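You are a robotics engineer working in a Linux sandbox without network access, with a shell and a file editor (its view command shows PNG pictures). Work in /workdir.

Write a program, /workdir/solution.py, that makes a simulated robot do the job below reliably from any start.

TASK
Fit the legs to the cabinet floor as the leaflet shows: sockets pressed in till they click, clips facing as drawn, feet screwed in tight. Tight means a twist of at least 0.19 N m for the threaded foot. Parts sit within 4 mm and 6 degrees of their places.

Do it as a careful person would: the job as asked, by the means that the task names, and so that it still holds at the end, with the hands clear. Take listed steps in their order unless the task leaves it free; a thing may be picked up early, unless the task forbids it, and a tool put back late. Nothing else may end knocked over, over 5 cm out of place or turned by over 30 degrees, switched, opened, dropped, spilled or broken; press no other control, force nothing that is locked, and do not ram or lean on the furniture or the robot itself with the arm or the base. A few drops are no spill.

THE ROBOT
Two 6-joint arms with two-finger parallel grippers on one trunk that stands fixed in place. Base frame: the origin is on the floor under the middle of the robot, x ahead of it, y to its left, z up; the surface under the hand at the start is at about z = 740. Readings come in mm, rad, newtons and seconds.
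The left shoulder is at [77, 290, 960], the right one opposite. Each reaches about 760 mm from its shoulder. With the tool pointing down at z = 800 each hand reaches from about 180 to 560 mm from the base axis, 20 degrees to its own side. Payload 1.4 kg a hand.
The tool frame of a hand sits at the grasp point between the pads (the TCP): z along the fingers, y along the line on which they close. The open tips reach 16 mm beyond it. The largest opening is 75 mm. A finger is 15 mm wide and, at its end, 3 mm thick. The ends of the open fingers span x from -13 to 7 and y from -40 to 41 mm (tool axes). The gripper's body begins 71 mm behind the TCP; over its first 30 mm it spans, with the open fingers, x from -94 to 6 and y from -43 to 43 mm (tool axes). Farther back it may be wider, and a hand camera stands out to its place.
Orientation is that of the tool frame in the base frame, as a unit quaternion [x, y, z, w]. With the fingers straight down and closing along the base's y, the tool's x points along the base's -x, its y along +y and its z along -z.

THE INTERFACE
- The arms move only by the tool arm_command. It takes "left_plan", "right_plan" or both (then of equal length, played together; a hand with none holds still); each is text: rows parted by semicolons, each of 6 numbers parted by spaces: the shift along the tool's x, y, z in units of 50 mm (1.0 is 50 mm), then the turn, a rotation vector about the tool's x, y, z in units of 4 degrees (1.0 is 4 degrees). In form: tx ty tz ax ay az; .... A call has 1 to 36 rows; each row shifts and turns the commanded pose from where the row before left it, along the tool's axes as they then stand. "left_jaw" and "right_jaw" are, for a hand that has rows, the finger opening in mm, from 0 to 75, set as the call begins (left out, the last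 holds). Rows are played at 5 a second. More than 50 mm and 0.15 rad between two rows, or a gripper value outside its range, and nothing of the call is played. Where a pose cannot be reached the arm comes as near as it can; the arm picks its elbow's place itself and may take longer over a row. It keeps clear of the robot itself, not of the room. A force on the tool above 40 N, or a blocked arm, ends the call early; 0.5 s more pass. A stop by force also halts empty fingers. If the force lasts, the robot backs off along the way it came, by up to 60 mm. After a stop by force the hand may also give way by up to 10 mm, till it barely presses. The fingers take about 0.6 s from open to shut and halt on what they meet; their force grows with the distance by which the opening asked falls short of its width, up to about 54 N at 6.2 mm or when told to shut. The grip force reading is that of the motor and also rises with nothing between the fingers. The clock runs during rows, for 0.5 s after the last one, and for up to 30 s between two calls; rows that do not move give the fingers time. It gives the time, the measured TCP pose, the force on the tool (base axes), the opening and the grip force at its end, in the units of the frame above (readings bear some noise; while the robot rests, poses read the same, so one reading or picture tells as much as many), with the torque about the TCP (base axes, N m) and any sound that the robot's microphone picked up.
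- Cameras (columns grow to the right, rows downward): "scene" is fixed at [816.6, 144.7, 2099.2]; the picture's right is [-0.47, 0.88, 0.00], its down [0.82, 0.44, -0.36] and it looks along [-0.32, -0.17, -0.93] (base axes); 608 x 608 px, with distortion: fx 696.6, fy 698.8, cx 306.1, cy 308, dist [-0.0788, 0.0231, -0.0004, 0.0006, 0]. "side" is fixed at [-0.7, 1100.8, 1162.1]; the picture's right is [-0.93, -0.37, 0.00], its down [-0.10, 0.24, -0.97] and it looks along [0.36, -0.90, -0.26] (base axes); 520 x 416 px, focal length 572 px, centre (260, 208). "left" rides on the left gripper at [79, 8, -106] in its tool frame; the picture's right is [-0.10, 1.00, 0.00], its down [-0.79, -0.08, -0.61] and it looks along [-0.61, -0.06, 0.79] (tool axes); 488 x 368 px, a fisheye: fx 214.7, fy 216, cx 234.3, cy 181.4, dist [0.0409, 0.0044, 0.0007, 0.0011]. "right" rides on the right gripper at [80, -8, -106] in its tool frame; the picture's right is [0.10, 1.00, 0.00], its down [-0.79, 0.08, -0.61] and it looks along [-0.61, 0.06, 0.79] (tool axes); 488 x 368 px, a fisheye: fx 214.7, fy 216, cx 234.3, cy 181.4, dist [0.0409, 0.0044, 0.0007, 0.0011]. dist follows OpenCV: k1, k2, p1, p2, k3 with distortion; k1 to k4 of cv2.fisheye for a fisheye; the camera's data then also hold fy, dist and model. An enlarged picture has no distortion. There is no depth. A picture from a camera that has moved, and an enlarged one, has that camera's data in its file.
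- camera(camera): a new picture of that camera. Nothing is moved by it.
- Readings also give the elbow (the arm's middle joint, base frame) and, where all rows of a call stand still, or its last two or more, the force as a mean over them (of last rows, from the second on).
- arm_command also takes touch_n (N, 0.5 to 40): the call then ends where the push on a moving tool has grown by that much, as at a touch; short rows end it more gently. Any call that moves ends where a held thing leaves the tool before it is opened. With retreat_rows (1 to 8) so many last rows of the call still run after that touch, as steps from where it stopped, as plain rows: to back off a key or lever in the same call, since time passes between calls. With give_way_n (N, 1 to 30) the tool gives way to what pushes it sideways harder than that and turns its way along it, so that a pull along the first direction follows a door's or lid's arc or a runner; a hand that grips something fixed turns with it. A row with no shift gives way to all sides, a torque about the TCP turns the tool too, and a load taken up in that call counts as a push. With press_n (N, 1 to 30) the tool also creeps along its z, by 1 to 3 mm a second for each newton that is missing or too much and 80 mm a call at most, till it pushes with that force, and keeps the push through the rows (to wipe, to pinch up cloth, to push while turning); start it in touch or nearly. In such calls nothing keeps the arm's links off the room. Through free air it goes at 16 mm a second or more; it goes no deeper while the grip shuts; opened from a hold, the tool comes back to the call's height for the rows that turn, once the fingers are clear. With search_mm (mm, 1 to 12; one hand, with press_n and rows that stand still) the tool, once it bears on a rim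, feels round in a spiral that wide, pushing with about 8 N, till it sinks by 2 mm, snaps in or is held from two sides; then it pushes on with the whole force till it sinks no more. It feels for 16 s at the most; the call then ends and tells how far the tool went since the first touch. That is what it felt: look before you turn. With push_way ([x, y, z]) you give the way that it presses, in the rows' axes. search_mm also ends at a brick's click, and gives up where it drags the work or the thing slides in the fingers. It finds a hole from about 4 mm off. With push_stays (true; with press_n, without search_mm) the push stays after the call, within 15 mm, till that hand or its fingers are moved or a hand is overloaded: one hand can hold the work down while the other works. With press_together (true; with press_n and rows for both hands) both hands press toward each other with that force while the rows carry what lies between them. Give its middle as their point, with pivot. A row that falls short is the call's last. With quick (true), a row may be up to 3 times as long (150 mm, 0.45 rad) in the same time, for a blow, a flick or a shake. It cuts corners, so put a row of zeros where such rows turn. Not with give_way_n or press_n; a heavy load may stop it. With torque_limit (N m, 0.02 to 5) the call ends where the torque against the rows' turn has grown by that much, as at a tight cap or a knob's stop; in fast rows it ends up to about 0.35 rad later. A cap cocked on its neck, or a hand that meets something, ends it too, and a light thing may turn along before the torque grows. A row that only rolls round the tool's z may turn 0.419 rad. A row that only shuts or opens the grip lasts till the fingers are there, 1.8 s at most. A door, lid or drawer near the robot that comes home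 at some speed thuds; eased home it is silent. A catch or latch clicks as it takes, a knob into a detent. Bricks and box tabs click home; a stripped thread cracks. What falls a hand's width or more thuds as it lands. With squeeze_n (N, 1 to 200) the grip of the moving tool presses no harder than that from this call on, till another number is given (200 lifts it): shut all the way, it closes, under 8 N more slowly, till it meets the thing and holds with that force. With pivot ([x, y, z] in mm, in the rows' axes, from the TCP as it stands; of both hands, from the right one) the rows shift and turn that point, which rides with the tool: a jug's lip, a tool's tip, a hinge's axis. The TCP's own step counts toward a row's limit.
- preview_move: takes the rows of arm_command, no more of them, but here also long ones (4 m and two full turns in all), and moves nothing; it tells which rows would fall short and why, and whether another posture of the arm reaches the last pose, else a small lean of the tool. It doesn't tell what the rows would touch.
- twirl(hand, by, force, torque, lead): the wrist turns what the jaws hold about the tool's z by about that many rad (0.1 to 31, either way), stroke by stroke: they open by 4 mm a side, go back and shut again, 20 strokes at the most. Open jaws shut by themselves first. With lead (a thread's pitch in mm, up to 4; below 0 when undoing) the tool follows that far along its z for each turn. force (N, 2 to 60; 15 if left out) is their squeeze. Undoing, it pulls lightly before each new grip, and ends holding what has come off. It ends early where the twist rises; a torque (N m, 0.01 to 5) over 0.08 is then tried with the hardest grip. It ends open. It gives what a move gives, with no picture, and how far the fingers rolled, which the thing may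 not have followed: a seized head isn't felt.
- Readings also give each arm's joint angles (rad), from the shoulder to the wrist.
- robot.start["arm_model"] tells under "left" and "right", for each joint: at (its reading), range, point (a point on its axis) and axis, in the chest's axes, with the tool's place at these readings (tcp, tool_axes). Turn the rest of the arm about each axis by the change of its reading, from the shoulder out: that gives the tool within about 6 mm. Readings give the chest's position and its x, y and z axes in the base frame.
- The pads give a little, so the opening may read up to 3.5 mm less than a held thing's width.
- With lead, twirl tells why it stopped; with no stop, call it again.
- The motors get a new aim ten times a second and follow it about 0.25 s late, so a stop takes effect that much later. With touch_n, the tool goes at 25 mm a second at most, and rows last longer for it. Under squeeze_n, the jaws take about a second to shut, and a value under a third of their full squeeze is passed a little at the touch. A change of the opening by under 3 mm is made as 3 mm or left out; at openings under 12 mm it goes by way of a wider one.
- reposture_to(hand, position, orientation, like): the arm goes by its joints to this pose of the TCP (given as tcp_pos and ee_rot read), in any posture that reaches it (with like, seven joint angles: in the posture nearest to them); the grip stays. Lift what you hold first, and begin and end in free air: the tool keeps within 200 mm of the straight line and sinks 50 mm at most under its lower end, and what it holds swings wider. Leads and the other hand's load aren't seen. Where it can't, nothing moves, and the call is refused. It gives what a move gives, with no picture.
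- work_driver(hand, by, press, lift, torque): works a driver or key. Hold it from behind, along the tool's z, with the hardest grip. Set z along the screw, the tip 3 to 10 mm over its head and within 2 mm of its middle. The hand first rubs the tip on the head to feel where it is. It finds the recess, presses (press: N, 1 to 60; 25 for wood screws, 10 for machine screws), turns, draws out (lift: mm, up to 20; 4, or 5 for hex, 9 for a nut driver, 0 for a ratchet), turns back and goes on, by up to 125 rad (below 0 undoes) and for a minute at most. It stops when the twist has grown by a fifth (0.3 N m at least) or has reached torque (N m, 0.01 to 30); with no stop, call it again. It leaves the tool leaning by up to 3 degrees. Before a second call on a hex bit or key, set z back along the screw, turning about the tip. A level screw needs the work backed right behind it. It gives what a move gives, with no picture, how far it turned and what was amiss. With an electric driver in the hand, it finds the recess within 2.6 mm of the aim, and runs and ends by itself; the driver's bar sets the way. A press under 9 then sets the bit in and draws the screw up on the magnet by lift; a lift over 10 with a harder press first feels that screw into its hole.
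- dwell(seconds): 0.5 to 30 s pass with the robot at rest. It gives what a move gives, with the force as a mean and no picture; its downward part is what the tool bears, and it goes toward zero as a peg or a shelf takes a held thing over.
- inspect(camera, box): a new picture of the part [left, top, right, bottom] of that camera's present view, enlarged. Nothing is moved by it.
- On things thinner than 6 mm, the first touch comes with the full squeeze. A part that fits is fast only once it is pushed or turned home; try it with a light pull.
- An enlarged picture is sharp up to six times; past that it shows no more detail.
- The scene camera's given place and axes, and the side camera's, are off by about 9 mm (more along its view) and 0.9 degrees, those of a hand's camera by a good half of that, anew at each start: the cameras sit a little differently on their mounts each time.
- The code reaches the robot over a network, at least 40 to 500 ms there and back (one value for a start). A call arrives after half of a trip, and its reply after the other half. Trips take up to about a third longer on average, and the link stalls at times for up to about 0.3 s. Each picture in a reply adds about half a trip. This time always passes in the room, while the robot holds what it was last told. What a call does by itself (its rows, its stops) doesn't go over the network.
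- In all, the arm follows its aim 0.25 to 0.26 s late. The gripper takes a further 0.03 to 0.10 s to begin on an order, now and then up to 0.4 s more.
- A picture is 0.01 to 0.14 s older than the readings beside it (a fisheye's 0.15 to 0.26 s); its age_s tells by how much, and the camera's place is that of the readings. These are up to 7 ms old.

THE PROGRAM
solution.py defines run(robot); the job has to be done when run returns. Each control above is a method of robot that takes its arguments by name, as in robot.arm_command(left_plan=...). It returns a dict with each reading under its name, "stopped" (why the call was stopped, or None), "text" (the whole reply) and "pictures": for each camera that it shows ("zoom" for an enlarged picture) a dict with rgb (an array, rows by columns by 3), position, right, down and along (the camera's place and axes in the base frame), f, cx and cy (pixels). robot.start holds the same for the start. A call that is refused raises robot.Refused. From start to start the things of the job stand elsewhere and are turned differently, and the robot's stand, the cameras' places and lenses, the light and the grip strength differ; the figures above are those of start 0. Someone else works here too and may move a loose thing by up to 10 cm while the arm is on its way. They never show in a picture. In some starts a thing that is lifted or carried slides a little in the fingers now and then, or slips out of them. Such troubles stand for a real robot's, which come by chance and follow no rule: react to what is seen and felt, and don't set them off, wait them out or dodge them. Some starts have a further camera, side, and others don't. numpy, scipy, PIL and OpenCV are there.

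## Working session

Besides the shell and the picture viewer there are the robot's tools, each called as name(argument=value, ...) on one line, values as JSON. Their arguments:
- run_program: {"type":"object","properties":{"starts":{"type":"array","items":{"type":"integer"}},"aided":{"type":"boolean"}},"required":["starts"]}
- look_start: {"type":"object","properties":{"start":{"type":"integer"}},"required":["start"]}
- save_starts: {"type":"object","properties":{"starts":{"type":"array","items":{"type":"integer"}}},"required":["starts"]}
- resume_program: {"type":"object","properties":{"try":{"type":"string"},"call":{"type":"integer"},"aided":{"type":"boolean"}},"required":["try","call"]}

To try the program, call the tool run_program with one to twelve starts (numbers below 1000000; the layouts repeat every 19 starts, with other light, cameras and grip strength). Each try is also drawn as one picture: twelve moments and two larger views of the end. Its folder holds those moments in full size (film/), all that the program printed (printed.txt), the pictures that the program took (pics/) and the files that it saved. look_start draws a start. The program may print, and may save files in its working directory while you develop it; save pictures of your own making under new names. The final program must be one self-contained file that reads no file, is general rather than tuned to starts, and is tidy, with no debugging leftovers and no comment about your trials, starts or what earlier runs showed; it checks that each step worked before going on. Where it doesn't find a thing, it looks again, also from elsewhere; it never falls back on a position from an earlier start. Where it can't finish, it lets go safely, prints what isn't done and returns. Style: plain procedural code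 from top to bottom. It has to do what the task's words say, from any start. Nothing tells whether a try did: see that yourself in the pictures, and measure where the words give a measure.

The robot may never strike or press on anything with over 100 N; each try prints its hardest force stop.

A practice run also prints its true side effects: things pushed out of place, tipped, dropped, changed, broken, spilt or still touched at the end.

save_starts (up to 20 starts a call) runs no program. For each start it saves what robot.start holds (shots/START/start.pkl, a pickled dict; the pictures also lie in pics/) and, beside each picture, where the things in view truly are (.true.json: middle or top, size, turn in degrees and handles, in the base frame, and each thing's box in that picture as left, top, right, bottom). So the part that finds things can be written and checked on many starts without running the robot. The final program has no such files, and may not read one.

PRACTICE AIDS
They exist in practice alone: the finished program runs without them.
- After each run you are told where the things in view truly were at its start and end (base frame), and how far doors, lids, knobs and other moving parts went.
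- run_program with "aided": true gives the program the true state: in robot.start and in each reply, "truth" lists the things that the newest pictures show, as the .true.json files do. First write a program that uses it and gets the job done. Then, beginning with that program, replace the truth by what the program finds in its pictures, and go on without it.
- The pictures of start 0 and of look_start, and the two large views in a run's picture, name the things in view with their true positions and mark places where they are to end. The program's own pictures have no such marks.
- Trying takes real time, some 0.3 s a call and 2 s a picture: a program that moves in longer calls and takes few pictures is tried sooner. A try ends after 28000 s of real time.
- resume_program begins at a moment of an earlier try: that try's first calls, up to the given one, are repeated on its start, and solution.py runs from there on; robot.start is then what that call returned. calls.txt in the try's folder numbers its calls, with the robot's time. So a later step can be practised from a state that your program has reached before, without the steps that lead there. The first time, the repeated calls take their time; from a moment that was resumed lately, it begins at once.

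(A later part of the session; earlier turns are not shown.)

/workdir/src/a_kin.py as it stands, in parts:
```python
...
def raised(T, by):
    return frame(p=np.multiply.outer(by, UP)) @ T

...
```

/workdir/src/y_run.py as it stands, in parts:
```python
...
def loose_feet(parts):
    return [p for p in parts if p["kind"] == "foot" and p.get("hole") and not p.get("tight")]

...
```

```bash
cd /workdir; cat > exp.py <<'E'
real_work=work
def work(arms, parts, done=0):
    for p in loose_feet(parts): p.update(tight=True,T=raised(p['T'],-13))
    real_work(arms,parts)
E
echo '{"until":99,"tmax":3200,"resume":"/workdir/runs/034_start53/ck842.pkl","start":53,"call":919}' > dev.json; tail -2 runs/034_start53/calls.txt | cut -c1-150
```

```text
918 1980.0 s inspect
919 1985.6 s arm_command
```

resume_program(try="034_start53", call=919, aided=true)

```text
start 53: the program ran to its end; ended at 3404 s after 669 calls; force stops 0; side effects: none; picture: runs/040_start53/film.png
truly, at the start (base frame, mm): leg tube middle [378.0, 207.0, 804.0], turned -90.0 degrees; leg tube middle [378.0, -317.0, 804.0], turned -90.0 degrees; leg tube middle [332.0, 363.0, 804.0], turned -147.0 degrees; leg tube middle [444.0, -317.0, 804.0], turned -90.0 degrees; kickboard clip middle [196.0, 360.0, 759.0], turned 71.0 degrees; kickboard clip middle [202.0, -415.0, 759.0], turned -92.0 degrees; kickboard clip middle [285.0, 304.0, 759.0], turned -88.0 degrees; kickboard clip middle [285.0, -416.0, 759.0], turned -84.0 degrees; leg socket middle [212.0, 252.0, 772.0], turned -79.0 degrees; threaded foot middle [372.0, 290.0, 774.0], turned -90.0 degrees; leg socket middle [215.0, -327.0, 772.0], turned -90.0 degrees; threaded foot middle [372.0, -400.0, 774.0], turned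 -90.0 degrees; leg socket middle [300.0, 217.0, 772.0], turned -90.0 degrees; threaded foot middle [470.0, 327.0, 774.0], turned 68.0 degrees; leg socket middle [300.0, -327.0, 772.0], turned -90.0 degrees; threaded foot middle [455.0, -400.0, 774.0], turned -90.0 degrees
truly, at the end (base frame, mm): leg tube middle [421.0, 106.0, 826.0], turned 94.0 degrees; leg tube middle [420.0, -215.0, 826.0], turned 126.0 degrees; leg tube middle [250.0, -215.0, 826.0], turned -44.0 degrees; leg tube middle [250.0, 105.0, 827.0], turned 127.0 degrees; kickboard clip middle [235.0, -214.0, 808.0], turned -95.0 degrees; kickboard clip middle [236.0, 106.0, 823.0], turned -93.0 degrees; kickboard clip middle [421.0, 121.0, 807.0], turned -180.0 degrees; kickboard clip middle [252.0, 121.0, 807.0], turned 175.0 degrees; leg socket middle [251.0, 105.0, 780.0], turned -128.0 degrees; threaded foot middle [421.0, 106.0, 871.0], turned 93.0 degrees; leg socket middle [250.0, -215.0, 779.0], turned -91.0 degrees; threaded foot middle [420.0, -215.0, 871.0], turned 148.0 degrees; leg socket middle [421.0, 105.0, 779.0], turned -17.0 degrees; threaded foot middle [250.0, 106.0, 871.0], turned 148.0 degrees; leg socket middle [420.0, -215.0, 779.0], turned 5.0 degrees; threaded foot middle [250.0, -215.0, 871.0], turned 135.0 degrees
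Setback: the fingers met something beside a clip
Setback: the fingers met something beside a clip
Setback: the fingers met something beside a clip
Setback: there is no clear way for the arm
stopped early
```

```bash
cd /workdir; cat lg.sh; ./lg.sh 040 "TURN|SPIN|LEG se|SETB|STOP|SLID|CHECK|at plate|placed" 150 | sed -E 's/ t\(.*//; s/ [lr] \[[^]]*\] F / F /; s/ Q \[.*//' | head -110
```

```text
#!/bin/bash
# lg.sh run pattern [width] : compact log lines
grep -hE "$2" /workdir/runs/$1*/log.txt | sed -E 's/^#([0-9]+) t[0-9]+ c[0-9]+ +/\1 /; s/ Q \[[^]]*\]//; s/ [lr] \[[^]]*\] F/ F/; s/ f\([^)]*\)//; s/ +/ /g' | cut -c1-${3:-120}
921 CHECKPOINT 921 done 20
931 LEG seen c(13 5 z796 t13 y112)
931 TURN (85.0, 160.0) 800.0 left 4.6 8 way [ 0.14 -0.83 -0.54]
936 at plate [-0.1 -0.6 -0. ] F [-4.61, 1.44, 2.32] w 16.0 
943 placed [1.9 0.5 0.2] F [-0.22, -1.97, 3.25] w 4.1 
944 LEG placed c(5 15 z802 t5 y161)
951 LEG seen c(5 14 z797 t12 y158)
951 TURN (85.0, 160.0) 800.0 left 43.5 5 way [-0.34 0. -0.94]
955 at plate [ 0.3 -1.3 -1.2] F [0.06, 0.63, 2.11] w 54.5 
961 placed [ 3.6 -2.3 0.3] F [-0.3, -2.69, 2.25] w 43.7 
962 LEG placed c(1 17 z800 t2 y176)
969 LEG seen c(0 15 z798 t8 y178)
969 TURN (85.0, 160.0) 800.0 left 43.5 3 way [-0.34 0. -0.94]
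973 at plate [ 0.9 -0.8 0.1] F [0.11, 0.84, 2.18] w 55.7 
979 placed [ 3.1 -1. 1.4] F [0.25, -1.91, 2.76] w 43.5 
980 LEG placed c(0 17 z800 t1 y179)
987 LEG seen c(0 17 z799 t2 y180)
987 CHECKPOINT 987 done 21
1002 LEG seen c(11 7 z800 t0 y126) c(-4 14 z809 t15 y-163)
1002 TURN (-85.0, 160.0) 800.0 right 4.6 3 way [ 0.03 0.41 -0.91]
1009 at plate [-0.5 -0.1 0.1] F [1.1, -0.02, 2.41] w 15.7 
1015 placed [ 2.7 -0.6 -1.5] F [-5.72, -7.05, 1.87] w 4.2 
1016 LEG placed c(10 12 z800 t0 y136) c(-6 13 z810 t15 y-153)
1029 LEG seen c(10 12 z799 t1 y137) c(-6 12 z811 t13 y-153)
1029 TURN (-85.0, 160.0) 800.0 right 4.6 3 way [ 0.06 0.76 -0.65]
1038 at plate [-1.8 -1.9 -6.7] F [2.22, -1.74, 4.43] w 15.3 
1038 SETBACK the fingers met something beside a clip
1071 CHECKPOINT 1071 done 21
1082 LEG seen c(9 9 z800 t0 y134) c(-6 12 z811 t12 y-152)
1082 TURN (-85.0, 160.0) 800.0 right 4.6 3 way [ 0.11 0.4 -0.91]
1089 at plate [-0.2 0.9 0.3] F [0.92, -0.48, 2.34] w 16.0 
1095 placed [ 1.1 -0.4 1.2] F [-5.43, -7.64, 2.93] w 4.3 
1096 LEG placed c(7 12 z800 t5 y144) c(-9 11 z811 t13 y-140)
1109 LEG seen c(8 12 z800 t0 y144) c(-9 12 z810 t14 y-142)
1109 TURN (-85.0, 160.0) 800.0 right 4.6 3 way [ 0.1 0.73 -0.68]
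1116 at plate [ -3.9 -4. -10.9] F [4.63, -1.66, 6.27] w 15.3 
1116 SETBACK the fingers met something beside a clip
1149 CHECKPOINT 1149 done 21
1159 LEG seen c(7 11 z800 t0 y147) c(-9 10 z810 t15 y-139)
1159 TURN (-85.0, 160.0) 800.0 right 4.6 3 way [ 0.12 0.71 -0.7 ]
1166 at plate [ -2.3 -4.6 -13.7] F [4.32, -2.2, 6.13] w 15.8 
1166 SETBACK the fingers met something beside a clip
1199 CHECKPOINT 1199 done 21
1209 LEG seen c(7 12 z800 t1 y148) c(-8 11 z810 t15 y-140)
1209 TURN (-85.0, 160.0) 814.0 left 4.6 8 way [ 0.24 0.55 -0.8 ]
1214 at plate [ 0.5 0.3 -0.5] F [0.48, 0.91, 2.02] w 15.0 
1221 placed [ 4.2 -0. -0.5] F [4.47, 1.07, -1.76] w 4.3 
1222 LEG placed c(7 13 z798 t6 y149) c(-16 0 z815 t5 y-89)
1225 SETBACK there is no clear way for the arm
1257 CHECKPOINT 1257 done 21
1267 LEG seen c(8 12 z800 t0 y151) c(-15 0 z811 t5 y-90)
1267 TURN (-85.0, 160.0) 800.0 left 43.5 5 way [-0.26 -0. -0.97]
1273 at plate [-0.4 -0.3 -0.4] F [0.33, 0.92, 2.13] w 54.0 
1279 placed [ 5.6 -0.4 0.4] F [2.71, -3.79, -1.57] w 43.5 
1280 LEG placed c(1 18 z801 t2 y179) c(-13 0 z812 t14 y-75)
1290 LEG seen c(1 15 z800 t0 y177) c(-13 -3 z810 t15 y-75)
1290 TURN (-85.0, 160.0) 814.0 right 4.6 4 way [ 0.19 -0.81 -0.56]
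1298 at plate [0.4 0.6 0.1] F [-2.17, -4.03, 2.04] w 16.0 
1304 placed [ 3.4 -1.4 -0.6] F [3.71, 2.87, -1.72] w 4.3 
1305 LEG placed c(1 15 z798 t5 y173) c(-16 1 z814 t2 y-91)
1317 LEG seen c(1 15 z800 t0 y173) c(-16 0 z812 t6 y-90)
1317 TURN (-85.0, 160.0) 800.0 left 43.5 3 way [-0.26 0. -0.97]
1321 at plate [-1.4 -0.3 -0.3] F [0.68, 1.12, 2.46] w 54.0 
1327 placed [ 5.2 -0.8 1.1] F [2.24, -3.02, -1.1] w 43.5 
1328 LEG placed c(0 18 z801 t1 y177) c(-15 2 z813 t10 y-86)
1338 LEG seen c(1 15 z800 t0 y176) c(-15 0 z810 t13 y-87)
1338 TURN (-85.0, 160.0) 814.0 right 4.6 3 way [ 0.19 -0.79 -0.58]
1346 at plate [0.8 0.5 0.7] F [-1.75, -3.99, 2.07] w 15.3 
1352 placed [ 2.5 -1.6 -0.5] F [4.67, 3.7, -3.02] w 4.3 
1353 LEG placed c(1 16 z797 t9 y173) c(-14 2 z815 t5 y-91)
1367 LEG seen c(1 15 z800 t0 y172) c(-16 -1 z813 t3 y-86)
1367 TURN (-85.0, 160.0) 800.0 left 43.5 3 way [-0.26 0. -0.97]
1372 at plate [-0.7 0.6 0.3] F [0.64, 0.83, 2.56] w 54.0 
1378 placed [4.4 0.7 0.4] F [3.59, -4.12, -2.69] w 43.5 
1379 LEG placed c(0 18 z800 t4 y-179) c(-14 2 z813 t16 y-81)
1389 LEG seen c(0 15 z798 t7 y-180) c(-14 -1 z813 t16 y-81)
1389 TURN (-85.0, 160.0) 800.0 left 43.5 3 way [-0.34 -0. -0.94]
1394 at plate [-0.1 -1.1 0.6] F [0.67, 1.17, 2.42] w 54.0 
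1400 placed [ 4.8 -0.4 0.1] F [-0.48, -2.71, 1.02] w 43.5 
1401 LEG placed c(0 18 z801 t1 y178) c(-14 0 z811 t17 y-76)
1411 LEG seen c(1 15 z798 t4 y177) c(-14 -3 z811 t17 y-76)
1411 TURN (-85.0, 160.0) 800.0 left 43.5 3 way [-0.34 -0. -0.94]
1415 at plate [ 0.1 -0.4 -0.7] F [0.43, 0.85, 2.46] w 54.0 
1421 placed [ 4. -0.8 1. ] F [0.48, -2.32, 2.08] w 43.5 
1422 LEG placed c(0 17 z801 t0 y178) c(-14 -2 z810 t17 y-73)
1432 LEG seen c(0 15 z799 t2 y177) c(-14 -4 z810 t17 y-73)
1432 TURN (-85.0, 160.0) 814.0 right 4.6 4 way [ 0.22 -0.82 -0.53]
1440 at plate [ 1.9 1.2 -1.8] F [-2.92, -4.05, 1.48] w 15.3 
1446 placed [ 3.2 1.6 -1.3] F [4.03, 3.0, -2.11] w 4.1 
1447 LEG placed c(1 17 z797 t6 y172) c(-15 2 z814 t5 y-91)
1460 LEG seen c(1 15 z800 t0 y172) c(-16 1 z812 t5 y-94)
1460 TURN (-85.0, 160.0) 800.0 left 43.5 3 way [-0.26 0. -0.97]
1465 at plate [-1.9 0. 0.3] F [0.89, 0.9, 2.44] w 54.0 
1471 placed [ 4.5 -0.1 0.6] F [3.47, -3.78, -1.83] w 43.5 
1472 LEG placed c(0 17 z800 t2 y179) c(-14 2 z811 t14 y-84)
1482 LEG seen c(0 15 z800 t0 y178) c(-14 -1 z810 t14 y-83)
1482 TURN (-85.0, 160.0) 814.0 right 4.6 3 way [ 0.21 -0.79 -0.58]
1490 at plate [1.6 0.2 0.1] F [-2.28, -4.31, 1.99] w 15.1 
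1496 placed [ 2.4 -1.5 0.1] F [4.12, 3.18, -2.53] w 4.3 
1497 LEG placed c(1 16 z798 t7 y176) c(-14 2 z814 t6 y-91)
1502 SLID (-0.0 0.6 0.0 | 0.0 0.0 -0.1)
1510 LEG seen c(1 15 z800 t1 y176) c(-16 -1 z813 t4 y-86)
1510 TURN (-85.0, 160.0) 814.0 right 43.5 3 way [-0.42 0. -0.91]
1519 at plate [ 0. 0.5 -0.4] F [-0.63, 0.48, 2.36] w 54.3 
1525 placed [ 4.4 -2.4 1.6] F [2.08, 5.85, -0.04] w 45.5 
1526 LEG placed c(2 15 z800 t0 y174) c(-14 1 z811 t8 y-91)
1539 LEG seen c(1 14 z800 t0 y173) c(-15 1 z810 t13 y-92)
1539 TURN (-85.0, 160.0) 800.0 left 43.5 3 way [-0.26 -0. -0.97]
1543 at plate [-0.4 1.5 -0.2] F [0.6, 1.18, 2.47] w 54.0 
1549 placed [4.4 1. 1.4] F [2.72, -3.6, -1.12] w 43.5 
```

```bash
cd /workdir; ls -l --time-style=+%H:%M:%S runs/040_start53/ck*.pkl runs/040_start53/log.txt runs/040_start53/film.png | awk '{print $6,$7}'; grep CHECKP runs/040_start53/log.txt;  ./lg.sh 040 "floor|socket \[" 100 | sed -n '1,12p;40,50p'; ./lg.sh 040 "CLIP" 100 | sed -n '1,9p;28,40p'
```

```text
09:52:21 runs/040_start53/ck1071.pkl
09:55:34 runs/040_start53/ck1149.pkl
09:57:25 runs/040_start53/ck1199.pkl
09:59:35 runs/040_start53/ck1257.pkl
09:45:37 runs/040_start53/ck921.pkl
09:49:09 runs/040_start53/ck987.pkl
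00:00:00 runs/040_start53/film.png
10:12:17 runs/040_start53/log.txt
#921 t1986 c3 CHECKPOINT 921 done 20
#987 t2120 c14 CHECKPOINT 987 done 21
#1071 t2302 c29 CHECKPOINT 1071 done 21
#1149 t2473 c42 CHECKPOINT 1149 done 21
#1199 t2582 c50 CHECKPOINT 1199 done 21
#1257 t2699 c62 CHECKPOINT 1257 done 21
921 floor (0.2 0.0 0.0 | 0.0 0.0 -0.1) 280 388 [0.06 0.07]
921 floor (0.2 0.0 0.0 | 0.0 0.0 -0.1) 280 388 [0.06 0.07]
921 floor (0.2 0.0 0.0 | 0.0 0.0 -0.1) 280 388 [0.06 0.07]
922 floor (0.2 0.0 0.0 | 0.0 0.0 -0.1) 255 259 [0.06 0.08]
923 floor (0.2 0.0 0.0 | 0.0 0.0 -0.1) 255 259 [0.06 0.08]
927 socket [ 0.12 -0.23 0.16] 124 125
930 socket [ 0.47 -1.3 0.16] 88 88
947 floor (0.3 0.0 0.0 | 0.0 0.0 -0.1) 249 251 [0.06 0.08]
950 socket [ 0.36 0.17 -0.09] 113 114
965 floor (0.2 0.0 0.0 | 0.0 0.0 -0.1) 257 259 [0.06 0.08]
968 socket [ 0.11 -0.47 0.29] 120 122
983 floor (0.2 0.0 0.0 | 0.0 0.0 -0.1) 257 259 [0.06 0.08]
1208 socket [-0.51 0.28 0.44] 109 110
1225 floor (-0.0 0.3 0.0 | 0.0 0.0 -0.0) 250 250 [0.06 0.08]
1230 floor (-0.0 0.3 0.0 | 0.0 0.0 -0.0) 250 250 [0.06 0.08]
1258 floor (-0.0 0.3 0.0 | 0.0 0.0 -0.0) 250 250 [0.06 0.08]
1259 floor (-0.0 0.3 0.0 | 0.0 0.0 -0.0) 250 250 [0.06 0.08]
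1263 socket [0.07 0.03 0.44] 108 108
1266 socket [-0.82 -0.07 0.36] 99 99
1283 floor (-0.0 0.3 0.0 | 0.0 0.0 -0.0) 253 253 [0.06 0.08]
1286 socket [-0.07 -0.24 0.38] 95 95
1289 socket [0.18 0.19 0.42] 98 98
1309 floor (-0.0 0.3 0.0 | 0.0 0.0 -0.0) 254 254 [0.06 0.08]
927 CLIP 927 (-0.9 -0.6 0.1 | -1.0 12.3 -67.3) 98 114 [-183. 78. 105.]
930 CLIP 930 (-0.3 -0.2 -0.0 | 1.0 13.1 -68.5) 172 185 [ 2. -103. 201.]
950 CLIP 950 (0.1 -0.5 -0.6 | -0.3 11.1 -21.7) 138 151 [ 18. 177. 144.]
968 CLIP 968 (0.7 0.9 0.4 | 0.5 8.3 -2.2) 124 145 [-10. 177. 136.]
986 CLIP 986 (3.3 0.4 0.5 | -0.8 2.5 -0.2) 137 158 [ 7. 174. 141.]
992 CLIP 992 (-1.1 -0.3 0.0 | -0.3 14.2 -73.1) 91 127 [-174. 57. 127.]
995 CLIP 995 (-0.6 -0.3 0.4 | -0.9 13.4 -73.6) 102 156 [-42. -88. 143.]
998 CLIP 998 (0.6 -0.5 0.2 | -1.1 -2.5 -54.6) 127 177 [ 89. -42. 149.]
1001 CLIP 1001 (0.3 -0.7 -0.1 | 0.9 0.8 -53.6) 126 161 [ -29. -139. 171.]
1362 CLIP 1362 (2.2 0.1 0.2 | -1.7 2.5 4.1) 159 177 [ 18. 140. 173.]
1366 CLIP 1366 (1.6 0.4 0.1 | 2.6 1.0 -7.5) 145 160 [ 23. -166. 149.]
1385 CLIP 1385 (-1.8 -3.0 0.8 | -0.8 15.7 8.9) 124 135 [ -4. 174. 138.]
1388 CLIP 1388 (1.3 -0.3 -0.2 | 1.6 7.9 0.9) 143 170 [ -6. -84. 152.]
1407 CLIP 1407 (-1.6 -1.1 0.5 | -0.7 16.0 13.9) 131 140 [ -7. 170. 141.]
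1410 CLIP 1410 (1.7 -0.4 0.1 | 1.4 5.0 -3.0) 135 173 [ 7. -83. 153.]
1428 CLIP 1428 (-1.7 -0.3 0.1 | 0.2 15.7 17.2) 122 163 [ 13. 138. 175.]
1431 CLIP 1431 (2.1 -0.4 0.3 | 1.5 2.7 -2.7) 141 180 [ 13. -81. 152.]
1456 CLIP 1456 (1.8 0.4 -0.1 | -0.1 4.9 -4.7) 155 165 [-11. 148. 167.]
1459 CLIP 1459 (2.3 -0.3 0.5 | 0.6 0.0 -7.5) 135 166 [ 24. -83. 153.]
1478 CLIP 1478 (-1.1 -1.0 -0.1 | -2.8 14.0 7.1) 146 168 [ 5. 132. 177.]
1481 CLIP 1481 (1.8 -0.5 0.3 | 0.9 0.6 -1.4) 138 171 [ 16. -85. 154.]
1506 CLIP 1506 (2.4 0.1 0.3 | -1.8 4.2 4.1) 160 179 [ 14. 140. 172.]
```

```bash
cd /workdir; ls; cat dev.json; cat exp.py; wc -l src/*.py
```

```text
an1.py
an10.py
an11.py
an12.py
an13.py
an14.py
an15.py
an16.py
an17.py
an18.py
an19.py
an2.py
an20.py
an21.py
an22.py
an23.py
an24.py
an25.py
an26.py
an27.py
an28.py
an29.py
an3.py
an30.py
an31.py
an32.py
an33.py
an34.py
an35.py
an36.py
an37.py
an4.py
an5.py
an6.py
an7.py
an8.py
an9.py
build.py
cal.pkl
cl.py
dev.json
dev.py
ed.py
exp.py
exp_common.py
fl.py
kv.py
lg.sh
mont.py
old_locate.py
pics
runs
shots
so.py
solution.py
src
src_old_ctx2
src_old_ctx3
src_old_ctx4
src_old_ctx5
src_old_ctx6
src_old_ctx7
src_old_ctx8
start0
sv.py
t1.py
t2.py
t3.py
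t4.py
t5.py
t6.py
tight.py
tr.py
v
x1.py
x10.py
x11.py
x12.py
x2.py
x3.py
x4.py
x5.py
x6.py
x7.py
x8.py
x9.py
xcommon.py
{"until":99,"tmax":3200,"resume":"/workdir/runs/034_start53/ck842.pkl","start":53,"call":919}
real_work=work
def work(arms, parts, done=0):
    for p in loose_feet(parts): p.update(tight=True,T=raised(p['T'],-13))
    real_work(arms,parts)
   100 src/a_kin.py
    56 src/b_cam.py
    32 src/b_dev.py
   131 src/c_fit.py
   108 src/d_shapes.py
    49 src/e_locate.py
    83 src/f_arm.py
    88 src/g_move.py
    69 src/h_look.py
   170 src/i_find.py
   192 src/j_plan.py
    54 src/k_travel.py
   109 src/l_survey.py
   213 src/m_handle.py
   109 src/n_screw.py
   149 src/o_clips.py
    89 src/y_run.py
    50 src/z_dev.py
  1851 total
run 025 (start 14): first 4 sockets OK with k_travel,l_survey,m_handle,n_screw,y_run,z_dev; dev.json {until,resume}; log in runs/*/log.txt
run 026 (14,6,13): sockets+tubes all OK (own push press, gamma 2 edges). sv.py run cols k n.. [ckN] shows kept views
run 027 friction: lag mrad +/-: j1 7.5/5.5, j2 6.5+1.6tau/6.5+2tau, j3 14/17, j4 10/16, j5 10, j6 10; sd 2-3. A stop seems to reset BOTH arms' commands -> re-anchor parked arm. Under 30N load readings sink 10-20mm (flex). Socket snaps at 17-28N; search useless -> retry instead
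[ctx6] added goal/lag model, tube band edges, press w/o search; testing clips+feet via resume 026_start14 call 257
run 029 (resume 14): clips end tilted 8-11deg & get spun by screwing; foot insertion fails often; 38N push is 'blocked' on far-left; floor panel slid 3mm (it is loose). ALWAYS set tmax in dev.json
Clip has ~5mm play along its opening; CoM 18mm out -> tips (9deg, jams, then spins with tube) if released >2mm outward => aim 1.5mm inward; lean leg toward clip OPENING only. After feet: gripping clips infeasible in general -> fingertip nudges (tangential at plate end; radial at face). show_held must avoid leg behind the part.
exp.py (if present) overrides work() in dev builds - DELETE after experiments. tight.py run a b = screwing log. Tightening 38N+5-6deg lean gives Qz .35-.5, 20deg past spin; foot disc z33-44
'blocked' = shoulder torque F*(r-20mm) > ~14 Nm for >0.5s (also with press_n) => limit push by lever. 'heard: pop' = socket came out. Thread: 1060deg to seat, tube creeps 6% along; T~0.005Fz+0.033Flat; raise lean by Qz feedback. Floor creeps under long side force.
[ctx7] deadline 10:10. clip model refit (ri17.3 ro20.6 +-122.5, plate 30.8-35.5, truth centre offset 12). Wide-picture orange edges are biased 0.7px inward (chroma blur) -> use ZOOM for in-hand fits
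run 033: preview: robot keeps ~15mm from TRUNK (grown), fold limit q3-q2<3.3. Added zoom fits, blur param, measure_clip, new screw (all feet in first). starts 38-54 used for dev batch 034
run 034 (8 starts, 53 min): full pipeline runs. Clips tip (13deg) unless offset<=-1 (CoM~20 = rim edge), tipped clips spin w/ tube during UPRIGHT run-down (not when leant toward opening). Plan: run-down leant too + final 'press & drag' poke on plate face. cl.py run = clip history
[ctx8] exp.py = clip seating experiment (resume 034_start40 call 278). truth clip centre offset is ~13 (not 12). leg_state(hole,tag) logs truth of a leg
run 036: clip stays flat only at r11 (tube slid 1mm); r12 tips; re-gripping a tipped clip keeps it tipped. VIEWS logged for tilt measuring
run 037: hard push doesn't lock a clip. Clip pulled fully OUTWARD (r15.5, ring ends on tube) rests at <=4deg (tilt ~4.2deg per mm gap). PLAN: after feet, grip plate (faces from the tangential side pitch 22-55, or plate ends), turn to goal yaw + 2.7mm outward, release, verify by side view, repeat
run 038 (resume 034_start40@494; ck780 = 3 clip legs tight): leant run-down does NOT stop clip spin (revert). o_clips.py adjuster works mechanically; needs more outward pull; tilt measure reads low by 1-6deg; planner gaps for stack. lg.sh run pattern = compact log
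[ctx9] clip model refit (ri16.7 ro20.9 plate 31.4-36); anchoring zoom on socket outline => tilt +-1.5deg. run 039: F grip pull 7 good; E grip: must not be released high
```

```bash
cd /workdir; cat src/o_clips.py; cat src/y_run.py
```

```text
# A clip's plate outweighs its ring, so it tips over the rim that it rests on, unless the ring's ends bear on the tube.
RIM, OUTWARD = 20.3, 3.0

def look_at(arm, parts, point, way):
    """A picture that shows a point clear of the fingers and of other legs, from low down on about this side of it."""
    swing, slope, far, heading, pitch = (v.ravel() for v in np.meshgrid(
        np.radians(np.arange(-45, 46, 15)), [0.6, 0.9, 1.3], [170, 220], np.arange(-180, 180, 20), [-20, 0, 20, 40]))
    poses = pointing([0, 0, 0], heading, pitch)
    eye = point + far[:, None] * unit(UP + slope[:, None] * (turn(np.multiply.outer(swing, UP)) @ way))
    poses[:, :3, 3] = eye - moved(poses, arm["mount"][:3, 3])
    sight = unit(moved(np.linalg.inv(poses @ arm["mount"]), point))
    hand = unit(moved(np.linalg.inv(arm["mount"]), np.vstack(jaw_pieces(75))))
    good = np.flatnonzero((sight[:, 2] > 0.8) & (np.abs(sight[:, 1]) < 0.5) & ((sight @ hand.T).max(1) < 0.965))
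    Q = joints_for(arm, poses[good])
    cost = (3 * np.abs(swing) + far / 100 - 2 * slope)[good] + 0.5 * np.linalg.norm(Q - arm["q"], axis=1)
    reached = leeway(arm["chain"], Q) > 0.08
    check(reached.any(), "a pose is out of reach")
    Q = Q[reached][np.argsort(cost[reached])[:400]]
    travel(arm, parts, Q[np.minimum(room_for(arm, Q, hand_skin(75), obstacles(arm, parts)), 18).argmax()], 3, 75)
    return look(arm, parts)

def clip_pose(goal, x):
    """A clip's pose on its leg, from its shift outward, aside and up, its roll and tip over the rim, and its turn."""
    return goal @ frame(turn(x[5] * UP)) @ frame(turn([x[3], x[4], 0]), [RIM, x[1], x[2]]) @ frame(p=[x[0] - RIM, 0, 0])

def place_by_socket(zoom, socket):
    """Corrects the place of an enlarged picture by the outline of a seated socket in it."""
    orange = cv2.dilate((tints(zoom)[..., 1] > 0).astype(np.uint8), np.ones((13, 13)))
    tube = paint(zoom, [drum(17, HEIGHT["socket"] - 5, 125), drum(29, 120, 134)], socket["T"], 3)
    x, matched, seen, _ = fit_edges([dict(zoom, hidden=zoom["hidden"] | orange | tube)], lambda eye: outline(SHAPES["socket"][1:], eye, DARK, 1.0),
                                    lambda x: frame(p=x) @ socket["T"], [1.5] * 3, sharpened(zoom), None, 0.5)
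    log("  socket", x, matched, seen)  #DEV
    if matched > 0.7 * seen + 10:
        zoom["T"] = frame(p=-x) @ zoom["T"]

def measure_clip(arm, parts, clip):
    """Finds how a clip lies on its leg, from beside its plate."""
    goal, hole = clip["goal"], clip["hole"]
    socket = next(p for p in parts if p["kind"] == "socket" and p.get("hole") == hole)
    leg = [drum(16.5, goal[2, 3] + HEIGHT["clip"], MOUTH["clip"]) + [*hole, 0]]
    over = [p for p in parts if p["kind"] in ("clip", "foot") and p.get("hole") and p["T"][2, 3] > goal[2, 3] + 10]
    edges, doubt = part_edges("clip", 1.0), [3, 2, 0.6, 0.03, 0.5, 3]
    turns = np.radians(np.arange(-180, 180, 6))
    for swing in (0, 0, 0.7, -0.7, 2, -2):
        side = unit(clip["T"][:3, 1] * [1, 1, 0])
        side = turn(swing * UP) @ side * np.copysign(1, -side[:2] @ hole)
        view = look_at(arm, parts, moved(clip["T"], [15, 0, 7]), side)
        zoom = close_up(arm, view, np.vstack([moved(goal, drum(42, 0, 14)), *hulls([socket])]))
        place_by_socket(zoom, socket)
        view, zoom = (dict(v, hidden=v["hidden"] | paint(v, leg, grow=2)) for v in hiding([view, zoom], over))
        cover = np.array([colour_at(view, "clip", goal @ frame(turn(a * UP))).sum() for a in turns])
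        peaks = np.flatnonzero((cover >= np.roll(cover, 1)) & (cover > np.roll(cover, -1)))
        fits = []
        for a in (clip.get("lie", np.zeros(6))[5], *turns[peaks[np.argsort(-cover[peaks])[:3]]]):
            for out, tip in ((OUTWARD, 0.04), (-1, 0.22)):
                x = fit_edges([view], edges, lambda x: clip_pose(goal, x), doubt, (6, 4, 3, 2), [out, 0, 0, 0, tip, a], 0.5)[0]
                fits.append(fit_edges([zoom], edges, lambda x: clip_pose(goal, x), doubt, sharpened(zoom)[1:], x, 0.7))
        x, matched, seen, _ = max(fits, key=lambda fit: fit[1] ** 1.5 / (fit[2] + 20))
        x[5] = (x[5] + np.pi) % (2 * np.pi) - np.pi
        log("  CLIP", zoom["n"], show(x), matched, seen, moved(np.linalg.inv(clip_pose(goal, x)), view["T"][:3, 3]).round())  #DEV
        fit_edges([zoom], edges, lambda x: clip_pose(goal, x), doubt, (2,), x, 0.7); KEPT[-1]["fit"] = zoom.get("fit")  #DEV
        if matched > 0.35 * seen + 10 and np.abs(x[:3]).max() < 6:
            clip.update(lie=x, T=clip_pose(goal, x))
            if matched > 0.5 * seen + 15 and abs(side @ clip["T"][:3, 0]) < 0.75:
                return
    check(False, "a clip isn't seen on its leg")

def sits_well(clip, degrees):
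    return np.linalg.norm(clip["lie"][3:]) < np.radians(degrees) and np.linalg.norm(clip["lie"][:2]) < 3.75

# The tool's poses in a clip's frame for taking its plate by the ends or by the faces, each with its width and a cost.
PLATE_GRIPS = ([(pointing([33, 0, 8], heading, pitch) @ frame(p=[0, 0, -9]), 43.5, 6 + (pitch / 25) ** 2)
                for heading in (0, 180) for pitch in range(-70, 71, 5)]
               + [(frame(turn([0, roll, 0]), [33.7, side * 14, 5]) @ pointing([0, 0, 0], 90 * side * way, -pitch * way) @ frame(p=[0, 0, -11]),
                   4.6, (pitch / 25) ** 2 - 80 * roll)
                  for side in (-1, 1) for way in (-1, 1) for pitch in np.arange(15, 71, 2.5) for roll in (0, -0.05, -0.1, -0.14)])

def plan_turn(arms, parts, clip):
    """The arm, the grip's width and the hand's poses that take a clip by its plate as far toward its goal as one grip can."""
    goal, x = clip["goal"], clip["lie"]
    level = [clip_pose(goal, [OUTWARD / 2, 0, 0, 0, -0.02, a]) for a in np.linspace(x[5], 0, int(abs(x[5]) / 0.17) + 2)]
    best = (np.inf,)
    for arm in arms:
        solids = obstacles(arm, parts, [clip])
        for grip, width, cost in PLATE_GRIPS:
            start = clip["T"] if width > 10 else frame(level[0][:3, :3], moved(clip["T"], [33, 0, 7]) - level[0][:3, :3] @ [33, 0, 7])
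            poses = np.array([start, *level]) @ grip
            Q = joints_for(arm, drawn_back(poses[:, None], np.array([0, 15, 35])))
            spare = leeway(arm["chain"], Q).min(1)
            count = np.argmin(np.r_[spare > 0.05, False])
            if count > 2:
                room = room_for(arm, Q[:count].reshape(-1, 6), hand_skin(width + 11), solids).reshape(-1, 3).min(1)
                count = np.argmin(np.r_[room > 0.5, False])
            if count > 2:
                cost += 300 / (room[:count].min() ** 2 + 5) + 0.25 / spare[:count].min() + (len(poses) - count) * 8 + 25 * (count < len(poses))
                best = min(best, (cost, arm, width, poses[:count], level[count - 2]), key=lambda plan: plan[0])
    log("  plan %.1f" % best[0])  #DEV
    return best[1:]

def turn_clip(arms, parts, clip, arm, width, poses, end):
    """Takes a clip by its plate, levels it, turns it to the pose `end` and lets go of it with its ring's ends against the tube."""
    log("TURN", clip["hole"], clip["goal"][2, 3], arm["hand"], width, len(poses), "way", (poses[0][:3, 2] @ clip["T"][:3, :3]).round(2))  #DEV
    park(arms, parts, arm)
    travel(arm, parts, joints_for(arm, drawn_back(poses[0], 35)), 3, width + 11)
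    look(arm, parts)
    settle(arm, drawn_back(poses[0], 22), poses[0][:3, 2], within=1.3)
    straight(arm, poses[0], step=6, wait=2)
    rep(arm, "at plate %s" % gap(poses[0], true_pose(arm))[:3].round(1))  #DEV
    check(np.linalg.norm(gap(poses[0], true_pose(arm))[:3]) < 6, "the fingers met something beside a clip")
    stay(arm, 1, 0, squeeze_n=30)
    stay(arm, 2)
    rep(arm, "shut")  #DEV
    leg_state(clip["hole"], "shut")  #DEV
    if abs(arm["width"] - width) < 3.5:
        poses = poses[1:] @ frame(p=gap(poses[0], true_pose(arm))[:3] * [1, 0, 1] * (width > 10))
        go(arm, joints_for(arm, raised(poses, 2)), step=8, wait=1)
        straight(arm, frame(p=2 * end[:3, 0]) @ poses[-1], step=3, wait=1)
        # Held by its ends, the plate may slide in a light grip while it is drawn outward.
        play(arm, line(arm, frame(p=8.5 * end[:3, 0] - UP) @ poses[-1]), step=3, wait=3, jaw=0, squeeze_n=4 if width > 10 else 30)
        rep(arm, "placed %s" % ((true_pose(arm) - poses[-1])[:3, 3] @ end[:3, :3]).round(1))  #DEV
        leg_state(clip["hole"], "placed")  #DEV
        clip.update(T=end, lie=gap(clip["goal"], end))
    stay(arm, 4, width + 11)
    straight(arm, drawn_back(true_pose(arm), 35), step=10)

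def set_clips(arms, parts, hole):
    """Brings a leg's clips, which screwing drags round and tips, level and to face as drawn."""
    clips = sorted((p for p in parts if p["kind"] == "clip" and p.get("hole") == hole), key=lambda p: p["goal"][2, 3])
    arm = arms[int(hole[1] < 0)]
    for tries in range(8 * len(clips) + 4):
        park(arms, parts, arm)
        follow_floor(arms, parts)
        for clip in clips[::-1]:
            measure_clip(arm, parts, clip)
        leg_state(hole, "seen")  #DEV
        amiss = [clip for clip in clips if not sits_well(clip, min(4.2 + 0.2 * tries / len(clips), 5.5))]
        if not amiss:
            for clip in clips:
                clip["set"] = True
            return
        for clip in amiss:
            plan = plan_turn(arms, parts, clip)
            if plan:
                turn_clip(arms, parts, clip, *plan)
                break
        else:
            spin_leg(arms, parts, hole, amiss[0]["lie"][5] % (2 * np.pi))
    check(False, "a clip won't stay as drawn")

# The leaflet's steps: each part's hole, its underside's height over its kind's seat, and the way that a clip's plate faces.
JOB = ([(kind, hole, 0, 0) for kind in ("socket", "tube") for hole in HOLES]
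       + [("clip", HOLES[0], 0, 90), ("clip", HOLES[2], 0, 90), ("clip", HOLES[2], HEIGHT["clip"], 180), ("clip", HOLES[3], 0, 180)]
       + [("foot", hole, 0, 0) for hole in HOLES])

def set_aside(arm, parts):
    """Puts down whatever the hand holds, on a free place of the floor."""
    kind = arm["held"]["kind"]
    poses = stations(kind, but(parts, arm["held"]), RESTS[kind])
    set_down(arm, parts, min(poses, key=lambda T: hand_for(arm, parts, T, 45)[0] + 10 * (T[2, 2] < 0.99)))

def recover(arms, parts):
    """Frees the hands and looks for the parts anew."""
    for arm in arms:
        if np.abs(arm["q"] - PARKED).max() > 0.2:
            relieve(arm)
            if arm["held"]:
                go(arm, [within_reach(arm, raised(true_pose(arm), 30))], step=12)
                set_aside(arm, parts)
            elif true_pose(arm)[2, 3] < 925:
                stay(arm, 3, max(arm["jaw"], opening_for(arm["width"])))
                go(arm, [within_reach(arm, drawn_back(true_pose(arm), 35))], step=12)
    survey(arms, parts)

def do_step(arms, parts, step):
    """Makes the next move toward one step of the job. Gives whether the step is done."""
    kind, hole, height, heading = step
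    goal = frame(turn(np.radians(heading) * UP), [*hole, SEAT[kind] + height])
    loose = [p for p in parts if p["kind"] == kind and not p.get("hole")]
    check(loose, "no loose %s is found" % kind)
    move = plan_move(arms, parts, loose, goal, rise_over(kind, goal), [p for p in parts if p.get("hole") == hole])
    check(move, "no hand can get at a %s" % kind)
    arm, part, tool, grip, station = move
    log("MOVE", step, arm["hand"], middle(part).round(), "pitch %.0f" % np.degrees(np.arccos(min(1, -tool[2, 2]))), "w", GRIPS[kind][grip][1], "" if station is None else station[:3, 2:].T.round(2).tolist())  #DEV
    park(arms, parts, arm)
    fetch(arm, parts, part, tool, grip)
    if station is not None:
        set_down(arm, parts, station)
    elif put_in(arms, arm, parts, goal, hole):
        part["step"] = step
        part["goal"] = goal
        look(arm, parts)
        versus(part, "DONE")  #DEV
    else:
        log("FAILED to put in")  #DEV
        set_aside(arm, parts)
    return "step" in part

def open_steps(parts):
    return [step for step in JOB if not any(p.get("step") == step for p in parts)]

def loose_feet(parts):
    return [p for p in parts if p["kind"] == "foot" and p.get("hole") and not p.get("tight")]

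def stray_clips(parts):
    return [p for p in parts if p["kind"] == "clip" and p.get("hole") and not p.get("set")]

def work(arms, parts, done=0):
    setbacks, moves, upset = 0, 0, not parts
    while (open_steps(parts) or loose_feet(parts) or stray_clips(parts)) and setbacks < 5 and moves < 9:
        try:
            if upset:
                recover(arms, parts)
                upset = False
            checkpoint(arms, parts, 16 - len(open_steps(parts)) + sum("tight" in p or "set" in p for p in parts))  #DEV
            moves += 1
            follow_floor(arms, parts)
            if open_steps(parts):
                if not do_step(arms, parts, open_steps(parts)[0]):
                    continue
            elif loose_feet(parts):
                screw(arms, parts, loose_feet(parts)[0])
            else:
                set_clips(arms, parts, stray_clips(parts)[0]["hole"])
            setbacks = moves = 0
        except RuntimeError as trouble:
            print("Setback:", trouble)
            log("SETBACK", trouble)  #DEV
            upset, setbacks = True, setbacks + 1
    park(arms, parts)
    print("Not done: %s" % (open_steps(parts),) if open_steps(parts) or loose_feet(parts) or stray_clips(parts) else "Done.")

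def run(robot):
    arms = [make_arm(robot, hand, np.eye(4)) for hand in ("left", "right")]
    for arm in arms:
        play(arm, [PARKED], jaw=75)
    place_scene(arms)
    work(arms, [], 0)
```

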